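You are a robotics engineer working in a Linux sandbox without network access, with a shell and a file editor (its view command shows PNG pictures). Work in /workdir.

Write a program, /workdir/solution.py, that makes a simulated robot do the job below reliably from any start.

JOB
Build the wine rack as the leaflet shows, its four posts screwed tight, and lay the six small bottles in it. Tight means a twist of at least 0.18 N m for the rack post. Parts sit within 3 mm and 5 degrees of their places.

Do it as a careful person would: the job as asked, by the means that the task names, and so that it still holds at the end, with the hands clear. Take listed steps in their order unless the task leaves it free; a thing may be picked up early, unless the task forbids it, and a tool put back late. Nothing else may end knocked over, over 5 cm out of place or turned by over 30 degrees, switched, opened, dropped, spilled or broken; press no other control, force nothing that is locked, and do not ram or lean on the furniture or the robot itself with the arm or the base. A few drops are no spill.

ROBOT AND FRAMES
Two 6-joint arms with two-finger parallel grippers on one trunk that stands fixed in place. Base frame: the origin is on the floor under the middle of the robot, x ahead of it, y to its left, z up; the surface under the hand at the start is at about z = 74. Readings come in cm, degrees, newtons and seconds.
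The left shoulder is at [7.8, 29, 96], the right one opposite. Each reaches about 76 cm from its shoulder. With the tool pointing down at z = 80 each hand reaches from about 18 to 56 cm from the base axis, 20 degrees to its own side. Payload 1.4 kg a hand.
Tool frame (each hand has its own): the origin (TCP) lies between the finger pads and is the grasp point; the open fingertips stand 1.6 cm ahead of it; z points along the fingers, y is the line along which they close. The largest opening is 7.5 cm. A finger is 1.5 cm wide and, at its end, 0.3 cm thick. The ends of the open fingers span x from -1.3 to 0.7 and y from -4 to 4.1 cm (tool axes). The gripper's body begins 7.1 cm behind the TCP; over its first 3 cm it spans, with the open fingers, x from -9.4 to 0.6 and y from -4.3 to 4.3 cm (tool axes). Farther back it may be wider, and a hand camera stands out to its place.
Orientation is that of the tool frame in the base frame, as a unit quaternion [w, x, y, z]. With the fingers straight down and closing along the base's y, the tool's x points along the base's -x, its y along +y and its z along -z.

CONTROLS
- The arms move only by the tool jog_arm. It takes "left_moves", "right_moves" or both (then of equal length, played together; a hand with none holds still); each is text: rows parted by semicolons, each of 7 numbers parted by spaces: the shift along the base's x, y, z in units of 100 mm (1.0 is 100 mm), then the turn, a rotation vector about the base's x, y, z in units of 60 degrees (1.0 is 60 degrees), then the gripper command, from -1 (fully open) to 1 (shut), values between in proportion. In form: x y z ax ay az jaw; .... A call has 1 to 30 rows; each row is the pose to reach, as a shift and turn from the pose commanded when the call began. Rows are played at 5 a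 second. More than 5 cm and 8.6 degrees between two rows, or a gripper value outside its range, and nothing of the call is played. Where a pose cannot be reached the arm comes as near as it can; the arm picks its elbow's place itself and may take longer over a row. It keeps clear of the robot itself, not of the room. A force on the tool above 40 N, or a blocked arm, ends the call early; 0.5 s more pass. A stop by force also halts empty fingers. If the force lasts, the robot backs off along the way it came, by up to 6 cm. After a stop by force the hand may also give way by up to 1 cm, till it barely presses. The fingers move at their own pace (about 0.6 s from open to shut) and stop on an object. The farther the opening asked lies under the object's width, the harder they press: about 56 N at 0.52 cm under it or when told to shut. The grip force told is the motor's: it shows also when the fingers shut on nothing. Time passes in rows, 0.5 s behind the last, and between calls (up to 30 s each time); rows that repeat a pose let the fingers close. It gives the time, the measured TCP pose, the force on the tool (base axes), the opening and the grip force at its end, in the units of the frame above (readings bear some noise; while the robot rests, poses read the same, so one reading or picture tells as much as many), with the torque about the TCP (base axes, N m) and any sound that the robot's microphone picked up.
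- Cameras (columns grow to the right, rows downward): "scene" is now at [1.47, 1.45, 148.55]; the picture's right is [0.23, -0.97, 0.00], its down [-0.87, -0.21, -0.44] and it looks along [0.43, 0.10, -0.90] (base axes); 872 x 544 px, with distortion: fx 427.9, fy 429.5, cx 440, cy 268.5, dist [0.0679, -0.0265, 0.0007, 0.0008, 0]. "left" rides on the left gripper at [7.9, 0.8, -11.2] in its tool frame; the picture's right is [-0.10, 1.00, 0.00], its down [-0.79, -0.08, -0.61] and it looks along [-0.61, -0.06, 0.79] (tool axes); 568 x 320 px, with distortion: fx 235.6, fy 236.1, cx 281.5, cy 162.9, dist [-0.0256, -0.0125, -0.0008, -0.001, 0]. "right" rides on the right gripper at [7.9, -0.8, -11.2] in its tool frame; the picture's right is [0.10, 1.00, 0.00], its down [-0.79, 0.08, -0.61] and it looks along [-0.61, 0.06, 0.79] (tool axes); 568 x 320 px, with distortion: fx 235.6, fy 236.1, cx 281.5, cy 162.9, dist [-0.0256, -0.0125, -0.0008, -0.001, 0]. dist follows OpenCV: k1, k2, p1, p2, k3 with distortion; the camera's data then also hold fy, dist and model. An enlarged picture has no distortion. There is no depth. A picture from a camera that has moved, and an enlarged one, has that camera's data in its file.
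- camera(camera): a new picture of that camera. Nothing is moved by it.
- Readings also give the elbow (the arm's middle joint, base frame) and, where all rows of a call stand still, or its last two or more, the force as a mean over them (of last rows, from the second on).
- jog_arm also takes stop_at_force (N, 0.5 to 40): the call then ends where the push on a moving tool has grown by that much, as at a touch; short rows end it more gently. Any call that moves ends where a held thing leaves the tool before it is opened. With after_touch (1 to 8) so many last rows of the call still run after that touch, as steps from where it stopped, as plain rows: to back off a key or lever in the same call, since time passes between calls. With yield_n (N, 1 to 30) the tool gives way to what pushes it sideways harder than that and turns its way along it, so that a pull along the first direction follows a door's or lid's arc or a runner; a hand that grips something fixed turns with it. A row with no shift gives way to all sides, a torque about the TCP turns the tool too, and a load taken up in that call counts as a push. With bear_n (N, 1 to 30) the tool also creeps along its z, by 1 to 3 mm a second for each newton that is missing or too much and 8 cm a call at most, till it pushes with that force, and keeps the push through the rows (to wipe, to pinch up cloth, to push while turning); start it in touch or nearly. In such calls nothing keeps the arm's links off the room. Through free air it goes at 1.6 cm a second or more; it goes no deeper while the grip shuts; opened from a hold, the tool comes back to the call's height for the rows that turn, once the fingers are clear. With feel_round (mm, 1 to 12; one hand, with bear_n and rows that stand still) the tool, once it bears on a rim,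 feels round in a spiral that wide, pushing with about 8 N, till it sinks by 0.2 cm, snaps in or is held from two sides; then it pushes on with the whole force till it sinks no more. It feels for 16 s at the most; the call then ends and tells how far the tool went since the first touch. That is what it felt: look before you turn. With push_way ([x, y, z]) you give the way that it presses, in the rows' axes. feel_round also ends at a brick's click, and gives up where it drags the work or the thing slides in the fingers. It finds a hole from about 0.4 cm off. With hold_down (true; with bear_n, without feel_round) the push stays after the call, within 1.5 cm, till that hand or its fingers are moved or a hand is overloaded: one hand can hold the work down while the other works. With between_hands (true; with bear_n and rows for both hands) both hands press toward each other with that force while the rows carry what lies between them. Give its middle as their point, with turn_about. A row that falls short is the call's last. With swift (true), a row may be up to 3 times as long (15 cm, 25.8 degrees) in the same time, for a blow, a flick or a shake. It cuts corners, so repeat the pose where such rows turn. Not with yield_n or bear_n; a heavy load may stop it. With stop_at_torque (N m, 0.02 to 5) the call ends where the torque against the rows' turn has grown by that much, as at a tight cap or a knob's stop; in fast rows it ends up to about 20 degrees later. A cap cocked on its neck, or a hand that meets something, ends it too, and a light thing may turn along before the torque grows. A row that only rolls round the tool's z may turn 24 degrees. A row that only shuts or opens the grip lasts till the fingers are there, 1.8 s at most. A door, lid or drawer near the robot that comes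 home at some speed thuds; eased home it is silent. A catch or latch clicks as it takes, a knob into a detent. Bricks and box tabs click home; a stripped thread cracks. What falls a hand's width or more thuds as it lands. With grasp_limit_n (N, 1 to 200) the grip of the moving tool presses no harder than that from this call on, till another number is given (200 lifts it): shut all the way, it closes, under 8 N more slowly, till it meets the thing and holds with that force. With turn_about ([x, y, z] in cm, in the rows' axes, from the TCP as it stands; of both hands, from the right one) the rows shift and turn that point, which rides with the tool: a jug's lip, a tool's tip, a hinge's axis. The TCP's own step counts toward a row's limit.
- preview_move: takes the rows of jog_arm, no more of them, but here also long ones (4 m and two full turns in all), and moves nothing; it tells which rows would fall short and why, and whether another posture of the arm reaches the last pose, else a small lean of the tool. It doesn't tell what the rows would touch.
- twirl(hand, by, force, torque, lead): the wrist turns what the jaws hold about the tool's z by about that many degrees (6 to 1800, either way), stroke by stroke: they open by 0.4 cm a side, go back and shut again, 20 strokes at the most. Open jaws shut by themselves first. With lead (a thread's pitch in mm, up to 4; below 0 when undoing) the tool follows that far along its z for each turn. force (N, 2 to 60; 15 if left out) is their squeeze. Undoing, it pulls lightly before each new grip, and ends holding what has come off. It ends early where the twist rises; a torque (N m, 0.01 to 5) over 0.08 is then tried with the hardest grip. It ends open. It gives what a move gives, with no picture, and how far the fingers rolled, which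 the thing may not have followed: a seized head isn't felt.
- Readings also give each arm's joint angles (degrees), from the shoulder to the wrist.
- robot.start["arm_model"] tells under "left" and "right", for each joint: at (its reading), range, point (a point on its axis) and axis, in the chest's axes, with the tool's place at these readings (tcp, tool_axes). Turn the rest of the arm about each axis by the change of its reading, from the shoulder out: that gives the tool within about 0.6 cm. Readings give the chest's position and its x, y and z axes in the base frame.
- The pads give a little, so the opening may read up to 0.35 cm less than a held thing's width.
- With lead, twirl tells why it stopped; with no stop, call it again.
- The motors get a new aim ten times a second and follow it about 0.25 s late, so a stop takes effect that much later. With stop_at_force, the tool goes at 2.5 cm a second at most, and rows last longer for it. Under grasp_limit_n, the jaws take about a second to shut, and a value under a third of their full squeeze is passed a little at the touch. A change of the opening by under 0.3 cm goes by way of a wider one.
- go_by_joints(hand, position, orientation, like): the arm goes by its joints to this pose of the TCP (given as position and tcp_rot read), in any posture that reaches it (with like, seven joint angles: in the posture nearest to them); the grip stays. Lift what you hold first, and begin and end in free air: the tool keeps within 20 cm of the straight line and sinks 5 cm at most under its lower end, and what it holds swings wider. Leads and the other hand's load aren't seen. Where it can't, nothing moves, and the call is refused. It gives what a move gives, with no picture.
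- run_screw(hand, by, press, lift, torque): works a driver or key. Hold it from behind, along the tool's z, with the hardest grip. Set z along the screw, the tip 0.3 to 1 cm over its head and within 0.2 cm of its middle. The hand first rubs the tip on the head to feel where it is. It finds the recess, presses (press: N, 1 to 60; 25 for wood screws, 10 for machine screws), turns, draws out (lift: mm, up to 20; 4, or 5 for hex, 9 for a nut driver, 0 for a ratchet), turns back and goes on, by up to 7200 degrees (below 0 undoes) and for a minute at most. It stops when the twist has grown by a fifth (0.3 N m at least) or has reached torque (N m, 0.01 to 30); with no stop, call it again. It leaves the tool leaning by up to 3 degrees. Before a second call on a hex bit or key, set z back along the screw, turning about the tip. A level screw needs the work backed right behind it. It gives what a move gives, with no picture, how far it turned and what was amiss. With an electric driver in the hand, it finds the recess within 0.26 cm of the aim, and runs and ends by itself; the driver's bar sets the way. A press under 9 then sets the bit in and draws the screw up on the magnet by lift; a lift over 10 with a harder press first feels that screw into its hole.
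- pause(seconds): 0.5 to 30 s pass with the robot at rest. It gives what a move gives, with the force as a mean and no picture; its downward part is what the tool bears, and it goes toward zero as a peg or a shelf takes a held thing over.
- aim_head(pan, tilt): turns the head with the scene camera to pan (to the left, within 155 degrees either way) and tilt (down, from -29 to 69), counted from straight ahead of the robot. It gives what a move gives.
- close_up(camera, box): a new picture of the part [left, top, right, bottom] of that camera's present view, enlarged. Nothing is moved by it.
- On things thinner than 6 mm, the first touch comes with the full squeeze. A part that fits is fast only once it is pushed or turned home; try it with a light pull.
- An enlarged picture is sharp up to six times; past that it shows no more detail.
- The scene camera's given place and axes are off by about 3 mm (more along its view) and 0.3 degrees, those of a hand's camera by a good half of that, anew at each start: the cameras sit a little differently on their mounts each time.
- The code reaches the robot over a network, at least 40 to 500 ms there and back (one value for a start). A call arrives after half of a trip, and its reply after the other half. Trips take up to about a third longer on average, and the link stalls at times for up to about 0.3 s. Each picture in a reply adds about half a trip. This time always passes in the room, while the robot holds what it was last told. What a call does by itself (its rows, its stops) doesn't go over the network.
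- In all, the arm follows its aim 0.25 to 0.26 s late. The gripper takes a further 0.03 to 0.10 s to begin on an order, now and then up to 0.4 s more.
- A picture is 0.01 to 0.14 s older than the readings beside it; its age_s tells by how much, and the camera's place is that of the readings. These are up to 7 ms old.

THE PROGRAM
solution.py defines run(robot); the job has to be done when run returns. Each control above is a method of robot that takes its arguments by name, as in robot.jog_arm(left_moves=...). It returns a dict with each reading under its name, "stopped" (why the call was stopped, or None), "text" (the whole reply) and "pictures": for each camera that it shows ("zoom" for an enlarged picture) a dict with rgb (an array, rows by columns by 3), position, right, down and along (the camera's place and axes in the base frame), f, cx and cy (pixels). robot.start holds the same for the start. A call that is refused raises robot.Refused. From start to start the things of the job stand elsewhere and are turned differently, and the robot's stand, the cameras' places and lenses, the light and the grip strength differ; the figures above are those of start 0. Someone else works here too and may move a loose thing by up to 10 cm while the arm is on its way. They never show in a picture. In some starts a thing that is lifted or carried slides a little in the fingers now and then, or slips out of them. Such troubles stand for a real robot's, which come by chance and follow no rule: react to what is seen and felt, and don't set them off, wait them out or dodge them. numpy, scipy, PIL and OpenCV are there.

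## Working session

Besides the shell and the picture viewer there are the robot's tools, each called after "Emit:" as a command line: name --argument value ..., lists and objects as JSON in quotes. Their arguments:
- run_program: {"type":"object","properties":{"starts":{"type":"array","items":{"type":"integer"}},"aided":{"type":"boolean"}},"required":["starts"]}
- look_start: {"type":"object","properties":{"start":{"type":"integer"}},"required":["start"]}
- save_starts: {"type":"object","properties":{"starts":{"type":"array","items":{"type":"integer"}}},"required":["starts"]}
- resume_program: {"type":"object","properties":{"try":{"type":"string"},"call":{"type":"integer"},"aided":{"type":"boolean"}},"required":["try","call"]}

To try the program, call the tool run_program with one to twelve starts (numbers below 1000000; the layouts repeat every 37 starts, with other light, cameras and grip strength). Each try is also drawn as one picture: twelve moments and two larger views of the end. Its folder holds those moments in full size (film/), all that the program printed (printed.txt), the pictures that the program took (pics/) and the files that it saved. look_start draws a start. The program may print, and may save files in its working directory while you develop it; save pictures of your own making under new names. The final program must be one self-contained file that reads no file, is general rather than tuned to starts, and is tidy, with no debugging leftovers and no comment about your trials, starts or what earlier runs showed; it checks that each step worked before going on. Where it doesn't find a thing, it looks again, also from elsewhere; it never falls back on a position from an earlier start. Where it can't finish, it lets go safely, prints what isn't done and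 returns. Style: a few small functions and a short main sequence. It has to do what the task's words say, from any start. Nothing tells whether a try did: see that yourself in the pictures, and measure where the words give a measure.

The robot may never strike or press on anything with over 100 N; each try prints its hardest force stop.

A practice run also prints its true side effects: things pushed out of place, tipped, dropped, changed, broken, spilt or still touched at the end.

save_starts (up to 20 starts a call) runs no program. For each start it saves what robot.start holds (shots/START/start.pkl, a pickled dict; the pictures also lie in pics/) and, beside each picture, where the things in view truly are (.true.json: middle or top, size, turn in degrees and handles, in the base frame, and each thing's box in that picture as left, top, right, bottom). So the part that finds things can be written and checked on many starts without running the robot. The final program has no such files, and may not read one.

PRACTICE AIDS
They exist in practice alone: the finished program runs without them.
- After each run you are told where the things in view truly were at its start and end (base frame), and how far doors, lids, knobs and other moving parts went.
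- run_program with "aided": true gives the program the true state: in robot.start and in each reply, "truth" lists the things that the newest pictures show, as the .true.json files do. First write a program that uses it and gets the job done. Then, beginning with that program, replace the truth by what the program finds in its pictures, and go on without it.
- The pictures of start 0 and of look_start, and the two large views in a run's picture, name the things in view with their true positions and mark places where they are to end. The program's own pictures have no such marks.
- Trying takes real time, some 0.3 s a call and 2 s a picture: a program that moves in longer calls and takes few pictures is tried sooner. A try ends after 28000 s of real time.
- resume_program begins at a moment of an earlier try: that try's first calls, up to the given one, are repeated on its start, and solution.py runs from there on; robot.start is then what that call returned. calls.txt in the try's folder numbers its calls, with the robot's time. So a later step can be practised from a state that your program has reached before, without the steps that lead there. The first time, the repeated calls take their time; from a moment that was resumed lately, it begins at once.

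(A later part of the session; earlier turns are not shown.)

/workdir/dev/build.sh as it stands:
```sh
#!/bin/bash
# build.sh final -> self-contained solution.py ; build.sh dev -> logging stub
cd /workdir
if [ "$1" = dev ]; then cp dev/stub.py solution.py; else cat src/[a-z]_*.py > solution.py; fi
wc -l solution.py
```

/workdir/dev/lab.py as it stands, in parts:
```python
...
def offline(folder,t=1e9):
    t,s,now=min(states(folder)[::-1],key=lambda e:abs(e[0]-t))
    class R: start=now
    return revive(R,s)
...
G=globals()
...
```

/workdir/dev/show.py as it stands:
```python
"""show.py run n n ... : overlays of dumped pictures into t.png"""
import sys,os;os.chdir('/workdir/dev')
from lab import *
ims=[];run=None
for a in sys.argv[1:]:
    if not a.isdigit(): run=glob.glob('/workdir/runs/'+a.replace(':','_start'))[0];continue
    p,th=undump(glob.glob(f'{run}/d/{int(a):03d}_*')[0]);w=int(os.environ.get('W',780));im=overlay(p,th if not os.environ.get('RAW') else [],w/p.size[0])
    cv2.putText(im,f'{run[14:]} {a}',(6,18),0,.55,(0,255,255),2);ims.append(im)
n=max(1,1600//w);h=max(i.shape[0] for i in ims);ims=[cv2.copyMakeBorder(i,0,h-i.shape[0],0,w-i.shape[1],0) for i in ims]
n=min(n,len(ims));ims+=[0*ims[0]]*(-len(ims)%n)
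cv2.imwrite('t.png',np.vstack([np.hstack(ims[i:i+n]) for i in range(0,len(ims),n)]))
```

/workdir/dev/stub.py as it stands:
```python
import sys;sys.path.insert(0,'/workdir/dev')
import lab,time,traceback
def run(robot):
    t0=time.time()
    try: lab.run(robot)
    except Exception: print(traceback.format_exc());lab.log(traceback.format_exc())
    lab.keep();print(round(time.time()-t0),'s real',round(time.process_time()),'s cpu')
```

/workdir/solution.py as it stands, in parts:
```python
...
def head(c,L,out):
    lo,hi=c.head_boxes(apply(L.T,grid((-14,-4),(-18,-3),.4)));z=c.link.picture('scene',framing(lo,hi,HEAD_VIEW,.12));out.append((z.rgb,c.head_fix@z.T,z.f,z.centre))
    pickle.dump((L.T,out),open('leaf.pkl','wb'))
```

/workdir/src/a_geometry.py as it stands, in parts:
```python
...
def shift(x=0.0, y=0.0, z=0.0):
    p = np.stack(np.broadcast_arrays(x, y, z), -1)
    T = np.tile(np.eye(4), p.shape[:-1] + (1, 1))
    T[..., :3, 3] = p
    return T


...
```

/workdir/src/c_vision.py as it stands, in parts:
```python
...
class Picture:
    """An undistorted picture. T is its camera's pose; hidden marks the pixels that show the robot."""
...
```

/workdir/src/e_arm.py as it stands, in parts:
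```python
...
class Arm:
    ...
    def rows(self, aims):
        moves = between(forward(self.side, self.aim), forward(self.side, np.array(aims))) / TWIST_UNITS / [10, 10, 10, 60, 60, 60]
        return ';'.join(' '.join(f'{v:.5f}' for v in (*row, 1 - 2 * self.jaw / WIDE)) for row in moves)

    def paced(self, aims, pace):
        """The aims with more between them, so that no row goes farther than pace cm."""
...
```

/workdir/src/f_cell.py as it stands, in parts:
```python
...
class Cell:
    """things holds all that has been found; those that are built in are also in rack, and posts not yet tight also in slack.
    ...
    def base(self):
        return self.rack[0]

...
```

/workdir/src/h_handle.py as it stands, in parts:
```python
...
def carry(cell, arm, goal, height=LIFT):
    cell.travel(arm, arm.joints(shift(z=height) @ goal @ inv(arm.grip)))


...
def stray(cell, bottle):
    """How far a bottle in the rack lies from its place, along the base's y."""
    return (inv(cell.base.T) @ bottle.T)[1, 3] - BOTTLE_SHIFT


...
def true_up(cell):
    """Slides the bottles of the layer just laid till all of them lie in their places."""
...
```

```bash
cd /workdir; cat src/f_cell.py; cat src/e_arm.py
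```

```text
# ---------------------------------------------------------------- the cell: what is where, looking at it, and moving through it

FEW = 25


def block(name, size, T):
    return Thing(Kind(name, size, [Slab(size, 0.05)]), T)


class Cell:
    """things holds all that has been found; those that are built in are also in rack, and posts not yet tight also in slack.

    misses holds the arm and the tool's pose of each grasp that has failed."""

    def __init__(self, robot):
        self.link = Link(robot)
        self.arms = [Arm(self.link, name) for name in SIDE]
        self.things, self.rack, self.slack, self.misses = [], [], [], []
        self.wary, self.drags, self.slides = True, 0, 0
        self.fixed = [block('trunk', (40, 2 * TRUNK_HALF + 2, 30), shift(TRUNK_FRONT - 20, 0, TRUNK_TOP - 30)), block('neck', (16, 16, 70), shift(0, 0, 86))]
        self.fixed += [block('shoulder', (13, 13, 14), shift(6, y, 86)) for y in (-30, 30)]
        self.head, self.head_fix, self.lens = None, np.eye(4), robot.start['pictures']['scene']['dist']

    def all(self, *kinds):
        return [t for t in self.things if t.kind in kinds]

    def loose(self, kinds=LOOSE):
        return [t for t in self.all(*kinds) if t not in self.rack and all(t is not arm.held for arm in self.arms)]

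    @property
    def base(self):
        return self.rack[0]

    def release(self, thing):
        """Counts the thing as loose again."""
        self.rack, self.slack = ([t for t in things if t is not thing] for things in (self.rack, self.slack))

    # -------- looking

    def head_boxes(self, points):
        u = (self.head.pixels(points) - self.head.centre) / self.head.f
        r2 = (u ** 2).sum(1, keepdims=True).clip(0, 1.5)
        u = u * (1 + self.lens[0] * r2 + self.lens[1] * r2 ** 2) * self.head.f + self.head.centre
        return u.min(0), u.max(0)

    def head_picture(self, low, high):
        """An enlarged picture from the head that holds this box of its view, with the arms masked."""
        picture = self.link.picture('scene', framing(low, high, HEAD_VIEW, 0.22))
        picture.T = self.head_fix @ picture.T
        picture.hide_trunk()
        for arm in self.arms:
            picture.hide_balls(*arm.balls(arm.q, arm.width))
        return picture

    def close_up(self, things, margin=12):
        low, high = self.head_boxes(np.vstack([t.balls[0] for t in things]))
        return self.head_picture(low - margin, high + margin)

    def overview(self):
        """The whole table from the head, with both arms out of the way."""
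        for arm in self.arms:
            self.park(arm)
        low, high = np.clip(self.head_boxes(grid((12, 84), (-78, 78), TABLE)), 0, HEAD_VIEW)
        size = HEAD_VIEW * (high[0] - low[0] + 24) / 3 / HEAD_VIEW[0]
        corners = grid(np.linspace(low[0], high[0] - size[0], 3), (high[1] - size[1], high[1] - 2 * size[1] + 10))
        return mosaic([self.head_picture(corner, corner + size) for corner in corners])

    def look(self, arm, again=True):
        """Takes a picture with the hand's camera and learns from the things in it where the hand truly is."""
        picture, T = arm.picture((0, 0, *HAND_VIEW)), arm.T
        riders = {rider: inv(T) @ rider.T for rider in (picture, arm.held) if rider}
        landmarks = [t for t in self.things if t is not arm.held and t.dist(T[:3, 3], 40) < 40]
        doubt, fits = arm.pose_doubt()[1], []

        def ride(tool):
            for rider, mount in riders.items():
                rider.T = tool @ mount

        for cov in (1.5 * doubt, 3 * doubt + spread(0.8, 1.2), 3 * doubt + spread(0.8, 1.2)):
            ride(inv(search([picture], landmarks, self.things, T[:3, 3], cov)) @ T)
            after = adjust([picture], landmarks, self.things, [(riders, T[:3, 3], cov)])[1]
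            found, count = support([picture], landmarks, self.things)
            fits.append((found - 20 / max(1, count), picture.T @ inv(riders[picture]), after))
            ride(T)
            if fits[-1][0] > 0.68:
                break
        share, seen, after = max(fits, key=lambda fit: fit[0])
        if share > 0.5:
            arm.learn(seen, after)
            ride(seen)
            arm.carry()
        elif again:
            self.link('pause', seconds=1.5)
            arm.carry()
            return self.look(arm, False)
        return picture, share > 0.5

    def track(self, pictures, things, cov, centre=None):
        """Fits things, as one body, to pictures. Gives the share of their edges that are found, and how many show."""
        centre, before = things[0].middle if centre is None else centre, [t.T for t in things]
        motion = search(pictures, things, self.things, centre, cov)
        for thing in things:
            thing.T = motion @ thing.T
        adjust(pictures, things, self.things, [(things, centre, cov)])
        share, count = support(pictures, things, self.things)
        if share < 0.5 or count < FEW:
            for thing, T in zip(things, before):
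                thing.T = T
        return share, count

    # -------- moving

    def gaps(self, centres, radii, skip=()):
        """For the table and each obstacle, how far each set of balls keeps from it."""
        low, high = centres.reshape(-1, 3).min(0) - 9, centres.reshape(-1, 3).max(0) + 9
        gaps = {None: (centres[..., 2] - TABLE - radii).min(-1)}
        for thing in self.fixed + self.things:
            reach = np.abs(thing.T[:3, :3]) @ thing.kind.size / 2
            if thing not in skip and (thing.middle + reach > low).all() and (thing.middle - reach < high).all():
                gaps[thing] = (thing.dist(centres, 9.0) - radii).min(-1)
        return gaps

    def clearance(self, arm, q):
        return np.min(list(self.gaps(*arm.balls(q, loaded=True), [arm.held]).values()), 0)

    def route(self, arm, goal):
        """Joint angles to pass through to the goal, clear of everything."""
        ends = np.array([arm.q, goal])
        tight = self.clearance(arm, ends)
        weight = np.array([1, 1, 0.8, 0.5, 0.45, 0.3])

        def free(a, b):
            q = np.linspace(a, b, 2 + int(np.abs((b - a) * weight).sum() / 2))
            need = np.minimum(2.2, (tight - 0.3 + 0.05 * np.abs((q[:, None] - ends) * weight).sum(-1)).min(1))
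            return (self.clearance(arm, q) > need).all()

        def grow(tree, target):
            near = min(tree, key=lambda path: norm((path[-1] - target) * weight))
            q = near[-1] + (target - near[-1]) * min(1, 20 / norm((target - near[-1]) * weight))
            if free(near[-1], q):
                tree.append(near + [q])
                return tree[-1]

        if free(*ends):
            return [goal]
        trees = [[ends[0]]], [[goal]]
        for k in range(1200):
            target = ends[0] + RNG.uniform() * (goal - ends[0]) + RNG.normal(size=6) * RNG.uniform(5, 20 + k / 10) - [0, 8, 4, 0, 0, 0]
            new = grow(trees[k % 2], np.clip(target, LOWEST + 6, HIGHEST - 6))
            if new:
                other = min(trees[1 - k % 2], key=lambda path: norm((path[-1] - new[-1]) * weight))
                if free(new[-1], other[-1]):
                    path = (new + other[::-1])[::1 - 2 * (k % 2)]
                    break
        else:
            raise Trouble(f'no free way for the {arm.name} arm')
        for _ in range(25):
            i, j = np.sort(RNG.integers(len(path) - 1, size=2))
            a, b = (path[k] + RNG.uniform() * (path[k + 1] - path[k]) for k in (i, j))
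            if i < j and free(a, b):
                path[i + 1:j + 1] = [a, b]
        return path[1:]

    def travel(self, arm, goal):
        for other in self.arms:
            if other is not arm and np.abs(goal - PARK).max() > 1:
                self.park(other)
        if arm.astray:
            arm.resync()
        path = self.route(arm, goal)
        arm.forget_posture(norm(goal - arm.q))
        arm.follow(path, rest=4)
        if arm.astray or np.abs(goal - arm.q).max() > 5:
            arm.resync()
        if np.abs(goal - arm.q).max() > 2.5:
            arm.follow([goal], rest=3)

    def park(self, arm):
        if not arm.parked:
            self.travel(arm, PARK)


# ---------------------------------------------------------------- taking stock

ALL_KINDS = (BASE, LEAFLET, BOARD, *LOOSE)
LOOKOUTS = ((30, 8, 82, 82, 90, 45), (-25, 20, 70, 80, 100, -65), (5, 38, 46, 82, 80, -105))
SPOTS = grid(np.arange(14, 80, 3), np.arange(-75, 76, 3), TABLE + 2)


def lacking(cell):
    return [kind for kind in ALL_KINDS if len(cell.all(kind)) < kind.count]


def weed(cell, picture, built=()):
    """Forgets the loose things, and these built ones, that are not where the picture should show them. Gives them."""
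    lost = [t for t in (*cell.loose(), *cell.slack, *built) if gone(picture, t, cell.things)]
    for thing in lost:
        cell.release(thing)
        cell.things.remove(thing)
    return lost


def follow_leads(cell, view, hints, arm=None):
    """Takes in the lacking things that seem to show in a view of the head or of this arm, if an enlarged picture bears them out."""
    leads = [t for t in hints if view.shows(view.pixels(t.middle[None]))] + find(view, cell.things, lacking(cell), 0.6)
    for lead in leads + (leaning_posts(view, cell.things)[:2] if POST in lacking(cell) else []):
        if lead.kind in lacking(cell) and not overlaps(lead, cell.loose()):
            outline = apply(lead.T, lead.edges(view.eye)[0])
            low, high = (view.pixels(outline).min(0), view.pixels(outline).max(0)) if arm else cell.head_boxes(outline)
            picture = arm.picture(framing(low - 15, high + 15, HAND_VIEW, 0.3)) if arm else cell.head_picture(low - 15, high + 15)
            trial = Thing(lead.kind, lead.T)
            share, count = cell.track([picture], [trial], leeway(trial, 0.4))
            if share > (0.58 if lead.kind is BOTTLE else 0.68) and count > max(FEW, 0.4 * len(outline)):
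                cell.things.append(trial)


def in_sight(cell, eye, points):
    return ~np.any([t.hides(points, eye, 0) for t in cell.fixed[:1] + cell.things], 0)


def next_lookout(cell, interest, tries=500):
    """The arm and its joint angles, high above all things, from which its camera sees the spots of most interest; and those spots."""
    options = []
    for arm in cell.arms:
        tools = shift(*RNG.uniform((15, -70, 98), (65, 70, 106), (tries, 3)).T) @ turn('z', RNG.uniform(0, 360, tries))
        tools = tools @ turn('y', RNG.uniform(155, 205, tries))
        q, margin = arm.reach(tools)
        centres, radii = arm.balls(q)
        ok = (margin > 8) & ((centres[..., 2] - radii).min(1) > TABLE + 21) & (cell.clearance(arm, q) > 2.8)
        for joints, camera in zip(q[ok], tools[ok] @ HAND_CAMERA):
            up, aside, ahead = apply(inv(camera), SPOTS).T
            seen = (np.abs(aside) < 0.9 * ahead) & (np.abs(up - 0.22 * ahead) < 0.3 * ahead) & (np.hypot(aside, ahead) < 46)
            seen[seen] = in_sight(cell, camera[:3, 3], SPOTS[seen])
            options.append((arm, joints, seen))
    return max(options, key=lambda option: interest[option[2]].sum())


def look_from(cell, arm, joints, hints=()):
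    cell.travel(arm, np.array(joints, float))
    picture, placed = cell.look(arm)
    if placed:
        weed(cell, picture)
    follow_leads(cell, picture, hints, arm)


def look_around(cell, view, hints=()):
    """Looks with the hands' cameras for the things that are lacking, above all where the head's view is blocked."""
    blind = ~(view.shows(view.pixels(SPOTS)) & in_sight(cell, view.eye, SPOTS))
    interest = 0.1 + ndimage.maximum_filter(blind.reshape(len(np.unique(SPOTS[:, 0])), -1), 3).ravel()
    interest *= np.abs(SPOTS[:, 1] - table_middle(cell.things, 0)) < TABLE_HALF
    for _ in range(12):
        if lacking(cell):
            arm, joints, seen = next_lookout(cell, interest)
            interest[seen] *= 0.2
            look_from(cell, arm, joints, hints)


def get_ready(cell):
    """Clears the head's view, finds everything, and learns how the cameras and the joints err."""
    for arm in cell.arms:
        arm.resync()
        arm.push([arm.aim + [0, -12, 0, -8, 0, 0], np.r_[PARK[0], -12, 100, 70, PARK[4:]], PARK], 4)
    cell.link('aim_head', pan=0, tilt=60)
    cell.head = cell.link.picture('scene', (0, 0, *HEAD_VIEW))
    view = cell.overview()
    cell.things = find(view, [], ALL_KINDS)
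    parts, given = cell.all(BASE, *LOOSE), view.T
    adjust([view], parts, cell.things, [([view], view.eye, spread([0.02, 0.02, 0.4], [0.3, 0.3, 0.01]))]
           + [([t], t.middle, sliding(1, 2)) for t in parts], (3, 2, 1.5, 1.2))
    for thing in cell.all(BOARD, LEAFLET):
        cell.track([view], [thing], sliding(3 if thing.kind is BOARD else 1.2, 1))
    cell.head_fix = view.T @ inv(given)
    cell.head.T = cell.head_fix @ cell.head.T
    follow_leads(cell, view, [])
    for arm, joints in itertools.product(cell.arms, LOOKOUTS):
        look_from(cell, arm, joints)
    look_around(cell, view)
    if not cell.all(BASE):
        raise Trouble('the base was not found')
    cell.rack = cell.all(BASE)


def survey(cell, trusting):
    """Finds out anew where everything is. If trusting, what the head does not see well is taken to be where it was."""
    view = cell.overview()
    if not any(cell.track([view], cell.rack, sliding(cm, 3 * cm))[0] > 0.6 for cm in (0.5, 2, 5, 5, 8, 8)):
        raise Trouble('the rack was not found')
    for board in cell.all(BOARD):
        cell.track([view], [board], sliding(0.4, 1))
    weed(cell, view)
    before = cell.loose()
    cell.things = [t for t in cell.things if t not in before]
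    cell.things += find(view, cell.things, lacking(cell))
    for thing in before * trusting:
        if thing.kind in lacking(cell) and not overlaps(thing, cell.loose()):
            cell.things.append(thing)
    follow_leads(cell, view, before)
    look_around(cell, view, before)


# ---------------------------------------------------------------- the robot

PARK = np.array([-125, 8, 78, 80, 90, 0.0])
LAG = np.array([0.45, 1.3, 1.0, 1.0, 0.9, 0.9])
BOTTLE_SAG = np.array([0, 1.5, 1.2, 10, 10, 0])
POSTURE, WIDE, EMPTY = 0.4, 7.5, 0.4
LEANS = np.linspace(-10, 10, 21)
HEAD_VIEW, HAND_VIEW, GRIP_VIEW = np.array([872, 544]), np.array([568, 320]), (100, 32, 470, 242)
HAND_CAMERA = shift(7.9, 0, -11.2) @ turn('y', -37.7)


def framing(low, high, view, least):
    """A box of the view's shape that holds this one; it takes up at least that share of the view's width."""
    half = view * np.clip(((high - low) / view).max(), least, 1) / 2
    middle = np.clip((low + high) / 2, half, view - half)
    return np.r_[middle - half, middle + half]


class Link:
    """Calls the robot's controls and keeps the newest readings."""

    def __init__(self, robot):
        self.robot, self.now = robot, robot.start

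    def __call__(self, control, **arguments):
        try:
            reply = getattr(self.robot, control)(**arguments)
        except self.robot.Refused as why:
            raise Trouble(f'{control} was refused: {why}') from None
        self.now = {**self.now, **reply}
        return reply

    def picture(self, camera, box):
        shot = next(iter(self('close_up', camera=camera, box=[int(v) for v in box])['pictures'].values()))
        T = shift(*shot['position'])
        T[:3, :3] = Rotation.from_matrix(np.c_[shot['right'], shot['down'], shot['along']]).as_matrix()
        return Picture(shot['rgb'], T, shot['f'], (shot['cx'], shot['cy']))


def finger_section(z):
    """A finger's least x and its thickness at z (tool axes)."""
    return np.interp(z, [-6.5, -2.5, 1.6], [-9.4, -3.6, -0.8]), np.interp(z, [-6.5, -2.5, 1.6], [2.4, 1.1, 0.3])


@functools.cache
def hand_balls(side, width):
    """Balls that fill the hand (tool frame); those far from the pads include some slack."""
    balls = []
    for z in (1.45, 0.7, -0.2, -1.2, -2.4, -3.7, -5.0, -6.3):
        back, thick = finger_section(z)
        r = thick / 2
        for x in np.linspace(0.7 - r, back + r, int((0.7 - back) / max(0.8, 2 * r)) + 2):
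            balls += [(x, way * (width / 2 + r), z, 1.2 * r) for way in (-1, 1)]
    balls += [(x, y, -8.7, 2.0) for x in (-0.7, -3.2, -5.6, -8.1) for y in (-3, -1, 1, 3)]
    balls += [(-4.4, 0, z, 3.8) for z in (-12, -15, -18)] + [(x, 0.5 * side, -13, 1.7) for x in (1, 3.5, 6)]
    return np.array(balls + [(8.8, 0.8 * side, -12.3, 2.4)])


LINK_BALLS = {0: np.array([(0, 0, z, 6) for z in (20, 26)], float),
              1: np.array([(x, 0, 1 + x / 5, 5.5) for x in (5, 10, 15, 20)]),
              2: np.array([(0, 0, 0, 5), (3.7, 0, 1, 4.5)]),
              3: np.array([(0, 0, 0, 4), (0, 0, 4, 4.5), (0, 0, 7, 3.5)])}


class Arm:
    """One arm. Its joints truly stand at reading + offset, and their friction makes them stop short of their aim."""

    def __init__(self, link, name):
        self.link, self.name, self.side = link, name, SIDE[name]
        self.aim, self.jaw, self.way = self.reading, WIDE, np.ones(6)
        self.lag, self.sag = LAG.copy(), np.zeros(6)
        self.held, self.grip, self.astray = None, None, False
        # The hand starts turned by some degrees from its reading, but only some millimetres beside it.
        causes = np.eye(15)
        causes[12:, :6] = -jacobian(self.side, self.reading)[:3]
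        causes *= [0.7, 0.8, 0.8, 3.5, 2, 2.5, *[POSTURE] * 6, 0.5, 0.6, 0.4]
        self.errors, self.doubt = np.zeros(15), causes @ causes.T

    @property
    def reading(self):
        return np.delete(self.link.now[f'{self.name}_joint angles'], 2)

    @property
    def offset(self):
        return self.errors[:6] + self.errors[6:12]

    @property
    def q(self):
        return self.reading + self.offset

    @property
    def T(self):
        return shift(*self.errors[12:]) @ forward(self.side, self.q)

    @property
    def width(self):
        return self.link.now[f'{self.name}_width']

    @property
    def torque(self):
        return self.link.now[f'{self.name}_torque']

    @property
    def parked(self):
        return np.abs(self.q - PARK).max() < 8

    def reach(self, T):
        """Joint angles for tool poses, and their margin from the limits."""
        q = inverse(self.side, shift(*-self.errors[12:]) @ T)
        return q, np.minimum(q - self.offset - LOWEST, HIGHEST - q + self.offset).min(-1)

    def nearest(self, T):
        """Like reach, but where a pose is just out of reach the tool leans a little."""
        poses = T.reshape(-1, 4, 4)
        ahead = shift(*poses[:, :3, 3].T) @ turn('z', -self.side * self.reach(poses)[0][:, 0])
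        q, margin = self.reach(ahead @ turn('y', LEANS[:, None]) @ inv(ahead) @ poses)
        best = (margin.clip(max=0.5) - 0.1 * np.abs(LEANS[:, None])).argmax(0), np.arange(len(poses))
        return q[best].reshape(*T.shape[:-2], 6), margin[best]

    def joints(self, T):
        q, margin = self.nearest(T)
        if margin.min() < -0.5:
            raise Trouble(f'out of the {self.name} arm\'s reach')
        return q

    def balls(self, q, width=None, loaded=False):
        """Centres (one set for each row of q) and radii of the balls that fill arm, hand and load."""
        frames = links(self.side, q)
        hand = hand_balls(self.side, round(max(self.width, self.jaw) if width is None else width, 1))
        parts = [(frames[k], balls) for k, balls in LINK_BALLS.items()] + [(frames[-1], hand)]
        if loaded and self.held:
            parts.append((frames[-1] @ self.grip, self.held.kind.balls))
        return np.concatenate([apply(T, b[:, :3]) for T, b in parts], -2) + self.errors[12:], np.concatenate([b[:, 3] for _, b in parts])

    # -------- moving

    def rows(self, aims):
        moves = between(forward(self.side, self.aim), forward(self.side, np.array(aims))) / TWIST_UNITS / [10, 10, 10, 60, 60, 60]
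        return ';'.join(' '.join(f'{v:.5f}' for v in (*row, 1 - 2 * self.jaw / WIDE)) for row in moves)

    def paced(self, aims, pace):
        """The aims with more between them, so that no row goes farther than pace cm."""
        out = [self.aim]
        for aim in np.clip(aims, LOWEST, HIGHEST):
            way = forward(self.side, np.linspace(out[-1], aim, 9))
            cm, deg = apart(way[:-1], way[1:])
            rows = max(8 * cm.max() / pace, max(8 * deg.max(), np.abs(aim - out[-1]).max()) / min(8.2, 3 * pace))
            out += list(np.linspace(out[-1], aim, 2 + int(rows))[1:])
        return out[1:]

    def play(self, aims, pace=3.0, **options):
        """Sends the motors through these aims. Gives why the arm stopped early, or None."""
        aims = self.paced(aims, pace)
        while aims:
            turns = apart(forward(self.side, self.aim), forward(self.side, np.array(aims[:30])))[1]
            count = int(np.cumprod(turns < 168).sum())
            reply = self.link('jog_arm', **{f'{self.name}_moves': self.rows(aims[:count])}, **options)
            self.aim, aims = self.reading if reply['stopped'] else aims[count - 1], aims[count:]
            self.astray |= 'out of reach' in reply['text']
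            self.carry()
            if reply['stopped']:
                return reply['stopped']

    def push(self, aims, pace=3.0, **options):
        stopped = self.play(aims, pace, **options)
        if stopped:
            raise Trouble(f'the {self.name} arm was stopped: {stopped}')

    def carry(self):
        if self.held:
            self.held.T = self.T @ self.grip

    def load(self, q):
        """How far the motors have to aim beyond q to bear what the hand holds; only a bottle weighs enough to tell."""
        if not self.held or self.held.kind is not BOTTLE:
            return 0
        heights = (forward(self.side, q + np.eye(7, 6)) @ self.grip @ shift(z=7))[:, 2, 3]
        return BOTTLE_SAG * (heights[:6] - heights[6])

    def leads(self, path):
        """Aims that take the joints along the path in spite of their friction and load."""
        aims, last, lead = [], self.q, self.aim - self.reading
        for q in path:
            moving = np.abs(q - last) > 0.1
            self.way = np.where(moving, np.sign(q - last), self.way)
            lead, last = np.where(moving, self.sag + self.load(q) + self.lag * self.way, lead), np.where(moving, q, last)
            aims.append(q - self.offset + lead)
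        return aims

    def follow(self, path, pace=3.0, free=True, rest=1):
        """Takes the joints along a path. Where that ends in free air, what they lack tells of their friction and load."""
        moving = np.abs(np.array(path) - self.q).max(0) > 0.1
        aims = self.leads(path)
        self.push(aims + aims[-1:] * rest, pace)
        if free:
            error = np.clip(path[-1] - self.q, -1, 1) * moving
            self.sag = np.clip(self.sag + 0.5 * error, -3, 3)
            self.lag = np.clip(self.lag + 0.25 * error * self.way + 0.05 * (LAG - self.lag), 0.4 * LAG, 1.8 * LAG)

    def glide(self, T, pace=1.0, free=True):
        """Takes the tool along a straight line."""
        self.follow(self.joints(straight(self.T, T, pace, 2.5 * pace)), 1.5 * pace + 2, free)

    def withdraw(self, T):
        """Takes the tool along a straight line, as far as it reaches."""
        q, margin = self.nearest(straight(self.T, T))
        self.follow(q[:max(1, np.cumprod(margin > -2).sum())], 3.5)

    def settle(self, T, within, tries=3):
        """Corrects the tool's pose till it is near enough; height counts half."""
        for _ in range(tries):
            if norm((T - self.T)[:3, 3] * [1, 1, 0.5]) < within and apart(T, self.T)[1] < 8 * within:
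                return
            self.glide(T)

    def wiggle(self, T, size, rows=16):
        """Aims at T while each joint swings across its friction by some degrees more."""
        aim = self.joints(T) - self.offset + self.sag
        swing = np.sin(2 * np.pi * np.arange(1, rows + 1)[:, None] / [4.3, 5.2, 6.1, 4.7, 3.9, 7.3] + RNG.uniform(0, 6.3, 6))
        self.push([*(aim + swing * (self.lag + size * np.array([1, 1, 1, 1.7, 1.7, 3]))), aim], 4.5)

    def relax(self):
        """Stops pressing."""
        self.push([self.reading + self.sag])

    def set_jaw(self, width, **options):
        self.jaw = float(np.clip(width, 0, WIDE))
        self.push([self.aim] * 3, **options)

    def resync(self):
        """Makes the motors' aim known again."""
        now = self.link.now
        self.link('go_by_joints', hand=self.name, position=now[f'{self.name}_position'], orientation=now[f'{self.name}_tcp_rot'],
                  like=now[f'{self.name}_joint angles'])
        self.aim, self.sag, self.astray = np.delete(now[f'{self.name}_joint angles'], 2), np.zeros(6), False

    # -------- the joints' errors: a lasting part, one that changes with the posture, and a shift of the whole arm

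    def forget_posture(self, degrees):
        keep = np.r_[np.ones(6), np.full(6, np.exp(-degrees / 40)), np.ones(3)]
        self.errors *= keep
        self.doubt = self.doubt * np.outer(keep, keep) + np.diag(1 - keep ** 2) * POSTURE ** 2

    def pose_doubt(self):
        H = np.c_[np.tile(jacobian(self.side, self.q), 2), np.eye(6, 3)]
        return H, H @ self.doubt @ H.T + spread(0.03, 0.05)

    def learn(self, T, cov):
        """Takes in that the tool was seen at T."""
        for _ in range(2):
            H, before = self.pose_doubt()
            gain = self.doubt @ H.T @ inv(before)
            self.errors += gain @ between(self.T, T)
        after = inv(inv(before) + inv(cov + spread(0.1, 0.2)))
        self.doubt -= gain @ (before - after) @ gain.T
        self.carry()

    def picture(self, box):
        """What the hand's camera sees in this box of its view, with the robot masked."""
        picture = self.link.picture(self.name, box)
        picture.T = self.T @ inv(forward(self.side, self.reading)) @ picture.T
        picture.hide_trunk()
        for way in (-1, 1):
            for ends in ((1.7, -2.5), (-2.5, -7.1)):
                picture.hide(apply(self.T, np.array([
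                    (x, way * (self.width / 2 + y), z) for z in ends for back, thick in [finger_section(z)] for x in (0.7, back) for y in (0, thick)])))
        picture.hide(apply(self.T, grid((0.8, -9.4), (-4.4, 4.4), (-6.9, -10.1))))
        return picture
```

```bash
cd /workdir; cat src/g_plan.py; cat dev/t40.py; nproc; ls runs | tail -30
```

```text
# ---------------------------------------------------------------- planning how a thing gets to its place

APPROACH, LIFT = 7.0, 5.0
RELAY, BLOCKED, UNCHECKED, HARD = 3.0, 10.0, 1.0, 5.0


class Grasp(NamedTuple):
    """The tool's pose in the thing's frame, what lies between the pads, and whether the thing can be built in like this."""
    G: np.ndarray
    width: float
    cost: float
    final: bool = False


def round_grasp(height, tilt, roll, back=0.0):
    """tilt is counted from the thing's top; with roll 0 the camera is on the side of its top."""
    return shift(back, 0, height) @ turn('y', 180 + tilt) @ turn('z', roll)


def bar_grasps(width, floor, places):
    """Across a bar, with the fingertips at the height floor; places holds x, cost and final."""
    grasps = []
    for (x, cost, final), tilt in itertools.product(places, (0, -15, 15, -30, 30, -45)):
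        G = turn('y', 180 + tilt)
        lowest = apply(G, grid((-0.8, 0.7), 0, 1.6))[:, 2].min()
        grasps.append(Grasp(shift(x, 0, floor - lowest) @ G, width, cost + (tilt / 30) ** 2, final))
    return grasps


RAIL_GRASPS = bar_grasps(2.0, 0.7, [(-3.75, 0, True), (3.75, 0, True), (-10.6, 3, False), (10.6, 3, False)])
GRASPS = {
    BOTTLE_RAIL: RAIL_GRASPS,
    NECK_RAIL: RAIL_GRASPS,
    TIE: bar_grasps(2.4, 0.15, [(0, 0, True), (-2.5, 0.8, True), (2.5, 0.8, True), (-5.5, 2, False), (5.5, 2, False)]),
    POST: [Grasp(round_grasp(5.2, 15, 180), 2.5, 0, True)]
    + [Grasp(round_grasp(5.2, tilt, roll), 2.5, 0.3) for tilt in (0, 35, 50) for roll in (0, 180)]
    + [Grasp(round_grasp(5.8, 63, 180), 2.5, 2)]
    + [Grasp(round_grasp(4.5, tilt, roll, 0.7), 2.5, 1) for tilt in (50, 65, 80, 100, 125) for roll in (0, 180)]
    + [Grasp(round_grasp(6.0, tilt, 180, 0.7), 2.5, 2) for tilt in (65, 80)]
    + [Grasp(round_grasp(8.5, tilt, 180, 0.7), 0.8, 4) for tilt in (65, 80, 100)],
    BOTTLE: [Grasp(round_grasp(7.5, tilt, roll), 5.0, abs(tilt - 65) / 60, True) for tilt in (42, 52, 62, 90, 115) for roll in (0, 180)]
    + [Grasp(round_grasp(1.4, tilt, roll, 0.3), 5.0, 2) for tilt in (120, 140) for roll in (0, 180)]
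    + [Grasp(round_grasp(16, tilt, roll), 2.45, 1.5) for tilt, roll in ((0, 0), (30, 180), (60, 180), (90, 0))],
    STUD: [Grasp(round_grasp(3.5, tilt, 180), 0.8, abs(tilt - 15) / 40) for tilt in (0, 15, 35)]}


class Step(NamedTuple):
    """The arm takes the thing with the tool at source and lets go of it at goal. blockers would be in the way."""
    cost: float
    arm: Arm
    thing: Thing
    grasp: Grasp
    source: np.ndarray
    goal: np.ndarray
    final: bool
    blockers: list


def strain(margin):
    return np.where(margin > 2, 2.5 * np.exp(-margin.clip(0) / 6), np.inf)


def judge(cell, arm, thing, T, grasp, sweep=1, opening=1.4):
    """Cost of each symmetric way to hold the thing at T, and for each the loose things in the way.

    With sweep, so many ways in a row have to be free."""
    tools = T @ thing.kind.symmetries @ grasp.G
    ways = np.stack([tools @ shift(z=-d) for d in np.linspace(0, APPROACH, 4)] + [shift(z=d) @ tools for d in (LIFT / 2, LIFT)], 1)
    q, margin = arm.reach(ways)
    centres, radii = arm.balls(q, grasp.width + opening)
    gaps = {t: gap.min(1) for t, gap in cell.gaps(centres, radii, [thing]).items()}
    if thing is not arm.held:
        gaps[thing] = (Thing(thing.kind, T).dist(centres[:, :4], 7.0) - radii).min((1, 2)) + 0.3
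    # The robot keeps its arms off the trunk by their readings, not by where they truly are.
    as_read = (cell.fixed[0].dist(arm.balls(q - arm.offset, grasp.width + opening)[0] - arm.errors[12:]) - radii).min((1, 2))
    costs, blocked = strain(margin.min(1)) + BLOCKED * np.exp(-as_read.clip(-0.5) / 0.6), {}
    for cm, deg in (apart(tool, tools) for other, tool in cell.misses if other is arm):
        costs += 1.5 * ((cm < 3) & (deg < 25))
    lifted = apply(shift(z=np.linspace(0, LIFT, 4)) @ T, thing.kind.balls[:, :3])
    crowding = [t for t, gap in cell.gaps(lifted, thing.kind.balls[:, 3], [thing]).items() if gap.min() < -0.6 and t in cell.loose()]
    for other, gap in gaps.items():
        if other is None or other is thing or other.kind in (BOARD, BASE):
            costs += np.where(gap > -0.05, 0.3 * np.exp(-gap.clip(0) / 0.5), np.inf)
        elif other in cell.loose():
            blocked[other] = gap < 0.2
            costs += np.where(blocked[other], BLOCKED, 3 * np.exp(-gap.clip(0) / 0.6))
        else:
            gap = gap - (1 if other.kind is LEAFLET else 0 if other in cell.rack else 0.3)
            costs += np.where(gap > 0.1, 3 * np.exp(-gap.clip(0) / 0.6), np.inf)
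    worst = np.argmax([np.roll(costs, k) for k in range(sweep)], 0)
    worst = (np.arange(len(costs)) - worst) % len(costs)
    return costs[worst] + BLOCKED * len(crowding), [crowding + [t for t in blocked if blocked[t][k]] for k in worst]


def rough_costs(arm, kind, poses):
    """For each pose and grasp, a guess at the cost that heeds only the arm's reach and the table."""
    tools = poses[:, None, None] @ kind.symmetries @ np.array([g.G for g in GRASPS[kind]])[:, None]
    hand = hand_balls(arm.side, 4.0)[::3]
    above = (tools[..., 2, :3] @ hand[:, :3].T - hand[:, 3]).min(-1) + tools[..., 2, 3] > TABLE - 0.3
    costs = np.full(above.shape, np.inf)
    costs[above] = strain(np.minimum(arm.reach(tools[above])[1], arm.reach(shift(z=LIFT) @ tools[above])[1]))
    return costs.min(-1) + UNCHECKED


def free_spots(cell, thing, rests, count):
    """Poses in which the thing may be put down, on the boards, near them or on the base, and their costs."""
    flats, kind, n = cell.all(BOARD, BASE), thing.kind, 10 * count
    corners = np.vstack([apply(t.T, grid((-1, 1), (-1, 1), 0) * t.kind.size / 2) for t in flats])
    low, high = corners.min(0) - [2, 11, 0], corners.max(0) + [5, 11, 0]
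    place, yaw = RNG.uniform(low, high, (n, 3)), RNG.uniform(0, 360, n)
    place[::3, 1], yaw[::2] = RNG.normal(cell.base.middle[1], 10, len(place[::3])), np.round(yaw[::2] / 90) * 90
    place[:, 2] = level(place, flats)
    T = shift(*place.T) @ turn('z', yaw) @ np.array(rests)[RNG.integers(len(rests), size=n)]
    centres, radii = apply(T, kind.balls[:, :3]), kind.balls[:, 3]
    foot = np.concatenate([centres[:, ::2] + d for d in grid((-1, 1), (-1, 1), 0) * (0.5 + 0.4 * kind.size[1])], 1)
    rise, outer = level(foot, flats) - place[:, 2:], norm((foot - place[:, None])[..., :2], axis=-1) > max(7, 0.25 * kind.size[0])
    firm = (((rise == 0) | (rise < 0) & outer) & ((foot > low) & (foot < high))[..., :2].all(-1)).all(1)
    T, centres = T[firm], centres[firm]
    gap = (norm(centres[:, :, None] - apply(cell.base.T, STUDS + UP * 3), axis=-1).min(2) - radii).min(1)
    gap = np.min([gap] + [g for t, g in cell.gaps(centres, radii, [thing, *flats]).items() if t], 0)
    T, gap = T[gap > 1.5][:count], gap[gap > 1.5][:count]
    return T, np.exp(-gap / 4) + 1.5 * (T[:, 2, 2] < 0.5) + norm(T[:, :3, 3] - thing.middle, axis=1) / 60


def cheapest_chain(costs, first_spot, first_goal):
    """costs[pose, hold] lists the starts, then the spots for regrasping, then the goals.

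    Gives the least cost and the chain of (pose, hold), each pair of which is one carry."""
    starts, spots, goals = np.split(costs, [first_spot, first_goal])
    so_far, chains, best = starts.min(0), [[(s, h)] for h, s in enumerate(starts.argmin(0))], (np.inf, [])
    for _ in range(3):
        total = so_far + goals
        goal, hold = np.unravel_index(total.argmin(), total.shape)
        if total.min() < best[0]:
            best = total.min(), chains[hold] + [(first_goal + goal, hold)]
        if not len(spots):
            break
        down = so_far + spots
        up, came = down.min(1, keepdims=True) + spots + RELAY, down.argmin(1)
        so_far, chains = up.min(0), [chains[came[s]] + [(first_spot + s, came[s]), (first_spot + s, h)] for h, s in enumerate(up.argmin(0))]
    return best


def starting_poses(thing):
    """A bar may also be taken as if it were rolled a little: the pads turn it to fit."""
    rolls = np.array([0] if thing.kind.round else [0, -12, 12, -24, 24])
    return thing.T @ shift(z=np.abs(rolls) / 30) @ turn('x', rolls), np.abs(rolls) / 3


def first_step(cell, thing, goals, goal_costs, final, relays, limit):
    """The first carry of the cheapest way to one of the goals, or None. Only the holds that look best are judged in full."""
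    kind, (starts, start_costs) = thing.kind, starting_poses(thing)
    spots, spot_costs = free_spots(cell, thing, kind.rests[:1 + kind.round], relays) if relays else (np.zeros((0, 4, 4)), [])
    poses, holds = np.concatenate([starts, spots, goals]), list(itertools.product(cell.arms, GRASPS[kind]))
    first_spot, first_goal = len(starts), len(starts) + len(spots)
    extra = (np.r_[start_costs, spot_costs, goal_costs][:, None] + [grasp.cost for _, grasp in holds]) / 2
    extra[first_goal:, [final and not grasp.final for _, grasp in holds]] = np.inf
    costs, judged = np.hstack([rough_costs(arm, kind, poses) for arm in cell.arms]) + extra, {}
    while True:
        total, chain = cheapest_chain(costs, first_spot, first_goal)
        fresh = [link for link in chain if link not in judged]
        if total >= limit:
            return None
        if not fresh:
            break
        pose, hold = min(fresh, key=lambda link: first_spot <= link[0] < first_goal)
        arm, grasp = holds[hold]
        ways, blockers = judge(cell, arm, thing, poses[pose], grasp, 7 if final and kind is POST and pose >= first_goal else 1)
        judged[pose, hold] = poses[pose] @ kind.symmetries[ways.argmin()], blockers[ways.argmin()]
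        costs[pose, hold] = ways.min() + extra[pose, hold]
        if len(judged) % 100 == 0:
            costs += [[2.0 * ((p, h) not in judged) for h in range(len(holds))] for p in range(len(poses))]
    (arm, grasp), (source, here), (goal, there) = holds[chain[0][1]], judged[chain[0]], judged[chain[1]]
    return Step(total, arm, thing, grasp, source, goal, final and len(chain) == 2, here + there + judged[chain[-1]][1])


def best_step(cell, things, goals, goal_costs=None, final=True):
    """The best next carry for getting one of the things to one of the goals."""
    best, goal_costs = None, np.zeros(len(goals)) if goal_costs is None else goal_costs
    for relays, thing in itertools.product((0, 150, 500), things * bool(len(goals))):
        if not best or best.cost > {0: 0, 150: RELAY + 4 * UNCHECKED, 500: 2 * BLOCKED}[relays]:
            best = first_step(cell, thing, goals, goal_costs, final, relays, best.cost if best else 4 * BLOCKED) or best
    if not best:
        raise Trouble(f'no way to move a {things[0].kind.name}')
    return best


def step_aside(cell, thing):
    """A carry that takes the thing away from where it is, and keeps it from the rack and the strip between the boards."""
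    spots, costs = free_spots(cell, thing, thing.kind.rests[:1 + (thing.T[2, 2] < 0.5 and thing.kind.round)], 400)
    sideways = np.abs(apply(spots, thing.kind.balls[:, :3])[..., 1] - building_site(cell)[1, 3]).min(1)
    ok = (sideways > 22) & (norm(spots[:, :3, 3] - thing.T[:3, 3], axis=1) > 10)
    crowding = 4 * np.exp((22 - sideways) / 8) * (thing.kind is BOTTLE)
    return best_step(cell, [thing], spots[ok], (2 * costs + crowding)[ok], final=False)


def building_site(cell):
    """Where both arms reach the base well: crosswise between the boards, its y pointing away from the robot."""
    return shift(37.5, table_middle(cell.things, cell.base.middle[1]), TABLE) @ turn('z', -90)
"""dry run from the moment when the base is placed in a real run"""
from lab import *
import re
def dry(c):
    t0=time.process_time();out=[];c.wary=True;c.misses=[]
    c.base.T = c.base.T @ BASE.symmetries[int(c.base.T[0, 1] < 0)]
    h=[t for t in c.loose() if hemmed_in(c,t)];out.append(f'HEM{[nm(t) for t in h]} {time.process_time()-t0:.1f}s')
    if os.environ.get('ONLY') and not h: return out
    for k in range(40):
        if not to_do(c): break
        try:
            s=next_step(c);tag=''
            while s.blockers and len(tag)<3: s=step_aside(c,s.blockers[0]);tag+='!'
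        except Trouble as e: out.append(f'FAIL {e}');break
        a=nm(s.thing);s.thing.T=s.goal;gi=[g is s.grasp for g in GRASPS[s.thing.kind]].index(True)
        if s.final: c.rack.append(s.thing)
        out.append(f'{tag}{a if not s.final or s.cost>5 else a[0]}{s.arm.name[0].upper()}{gi}:{s.cost:.1f}'+('' if s.final else '>'+nm(s.thing)[len(s.thing.kind.name):]))
    return out+[f'{time.process_time()-t0:.0f}s']
for f in sys.argv[1:]:
    L=open(f'/workdir/runs/{f}/log.txt').read().split('\n')
    d=[i for i,l in enumerate(L) if ' DRAG ' in l]
    p=[l for l in L[d[-1] if d else 0:] if ' PICK ' in l]
    if not p: print(f,'none');continue
    c=offline(f,float(p[0].split()[0]));print(f,int(f.split('start')[1])%37,len(c.loose()),*dry(c),flush=True)
2
027_start22
027_start23
027_start24
027_start27
027_start30
027_start35
027_start77
027_start88
028_start0
028_start2
029_start111
029_start112
029_start114
029_start124
029_start125
029_start127
029_start136
029_start137
029_start32
029_start33
029_start34
029_start36
030_start114
030_start125
030_start127
030_start137
030_start33
030_start34
031_start33
032_start33
```

```bash
cd /workdir/dev; cat > t50.py <<'EOF'
"""true_up, lift and survey code paths with a perfect fake arm and no pictures"""
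from lab import *
import lab
def fake(c):
    c.link.now=dict(c.link.now)
    def play(arm,aims,pace=3.0,**o):
        aims=arm.paced(aims,pace);arm.rows(aims[:30]);arm.aim=aims[-1]
        q=arm.aim-arm.sag-arm.lag*arm.way
        c.link.now[f'{arm.name}_joint angles']=np.insert(q,2,0);c.link.now[f'{arm.name}_width']=arm.jaw if arm.jaw else 5.0;arm.carry()
    Arm.play=play;Arm.resync=lambda arm:setattr(arm,'astray',False)
    pic=lambda *a,**k:Picture(np.zeros((544,872,3),np.uint8),c.head.T,c.head.f,c.head.centre)
    Cell.look=lambda c,arm,*a:(pic(),True);Cell.track=lambda *a,**k:(0.9,300);Cell.close_up=pic
    lab.G['weed']=lambda *a:[]
    lab.G['adjust']=lambda *a,**k:None
for f,t in(('029_start36',1e9),('029_start32',1e9),('029_start124',1e9)):
    c=offline(f,t);fake(c);c.wary=True
    print(f,[t.kind.name for t in c.rack[-4:]],[round(stray(c,b),2) for b in c.rack[-3:]])
    for k,b in enumerate(c.rack[-3:]): b.T=shift(*c.base.T[:3,1]*(.3,-.3,.25)[k])@b.T
    t0=time.process_time();true_up(c);print([round(stray(c,b),2) for b in c.rack[-3:]],c.slides,time.process_time()-t0)
    # lower layer
    c.things=[t for t in c.things if not(t in c.rack[-7:])];c.rack=c.rack[:-7];c.slides=0
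    for k,b in enumerate(c.rack[-3:]): b.T=shift(*c.base.T[:3,1]*(.3,-.3,.25)[k])@b.T
    t0=time.process_time();true_up(c);print([t.kind.name for t in c.rack[-4:]],[round(stray(c,b),2) for b in c.rack[-3:]],c.slides,time.process_time()-t0)
EOF
python t50.py 2>&1 | tail -30; grep -E "SLID|TROUBLE" log.txt | head -40
```

```text
029_start36 ['cross tie', 'bottle', 'bottle', 'bottle'] [np.float64(0.12), np.float64(0.07), np.float64(0.06)]
[np.float64(0.0), np.float64(0.0), np.float64(0.0)] 3 2.1012842760000003
['post', 'bottle', 'bottle', 'bottle'] [np.float64(-0.0), np.float64(-0.0), np.float64(0.0)] 3 1.9917848649999996
029_start32 ['cross tie', 'bottle', 'bottle', 'bottle'] [np.float64(0.02), np.float64(0.0), np.float64(0.05)]
[np.float64(0.0), np.float64(-0.0), np.float64(-0.0)] 3 2.2688094330000004
['post', 'bottle', 'bottle', 'bottle'] [np.float64(0.0), np.float64(-0.0), np.float64(-0.0)] 3 2.2486554650000006
029_start124 ['cross tie', 'bottle', 'bottle', 'bottle'] [np.float64(0.01), np.float64(-0.06), np.float64(0.04)]
[np.float64(-0.0), np.float64(0.0), np.float64(-0.0)] 3 2.2085342540000017
['post', 'bottle', 'bottle', 'bottle'] [np.float64(-0.0), np.float64(-0.0), np.float64(0.0)] 3 2.114654927
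 2212.2 SLIDE bottle(41,-8,88.1) 0.42
 2212.2 SLID 0.0
 2212.2 SLIDE bottle(41,-15,88.1) 0.31
 2212.2 SLID 0.0
 2212.2 SLIDE bottle(41,-0,88.1) -0.23
 2212.2 SLID 0.0
 2212.2 SLIDE bottle(41,-8,79.5) 0.33
 2212.2 SLID -0.0
 2212.2 SLIDE bottle(41,-0,79.5) -0.31
 2212.2 SLID -0.0
 2212.2 SLIDE bottle(41,-15,79.5) 0.25
 2212.2 SLID 0.0
 1894.2 SLIDE bottle(40,2,88.2) 0.32
 1894.2 SLID 0.0
 1894.2 SLIDE bottle(41,-6,88.2) 0.3
 1894.2 SLID -0.0
 1894.2 SLIDE bottle(38,9,88.2) -0.3
 1894.2 SLID -0.0
 1894.2 SLIDE bottle(38,9,79.6) -0.42
 1894.2 SLID -0.0
 1894.2 SLIDE bottle(40,2,79.6) 0.31
 1894.2 SLID 0.0
 1894.2 SLIDE bottle(41,-6,79.6) 0.21
 1894.2 SLID -0.0
 1695.9 SLIDE bottle(40,5,88.1) -0.36
 1695.9 SLID 0.0
 1695.9 SLIDE bottle(40,-3,88.1) 0.31
 1695.9 SLID -0.0
 1695.9 SLIDE bottle(39,-10,88.1) 0.29
 1695.9 SLID -0.0
 1695.9 SLIDE bottle(40,5,79.5) -0.39
 1695.9 SLID -0.0
 1695.9 SLIDE bottle(40,-3,79.5) 0.38
 1695.9 SLID -0.0
 1695.9 SLIDE bottle(39,-10,79.5) 0.3
 1695.9 SLID 0.0
```

```bash
cd /workdir; echo 4800 > dev/limit.txt; dev/build.sh dev; rm -rf dev/src_033; cp -r src dev/src_033
```

```text
7 solution.py
```

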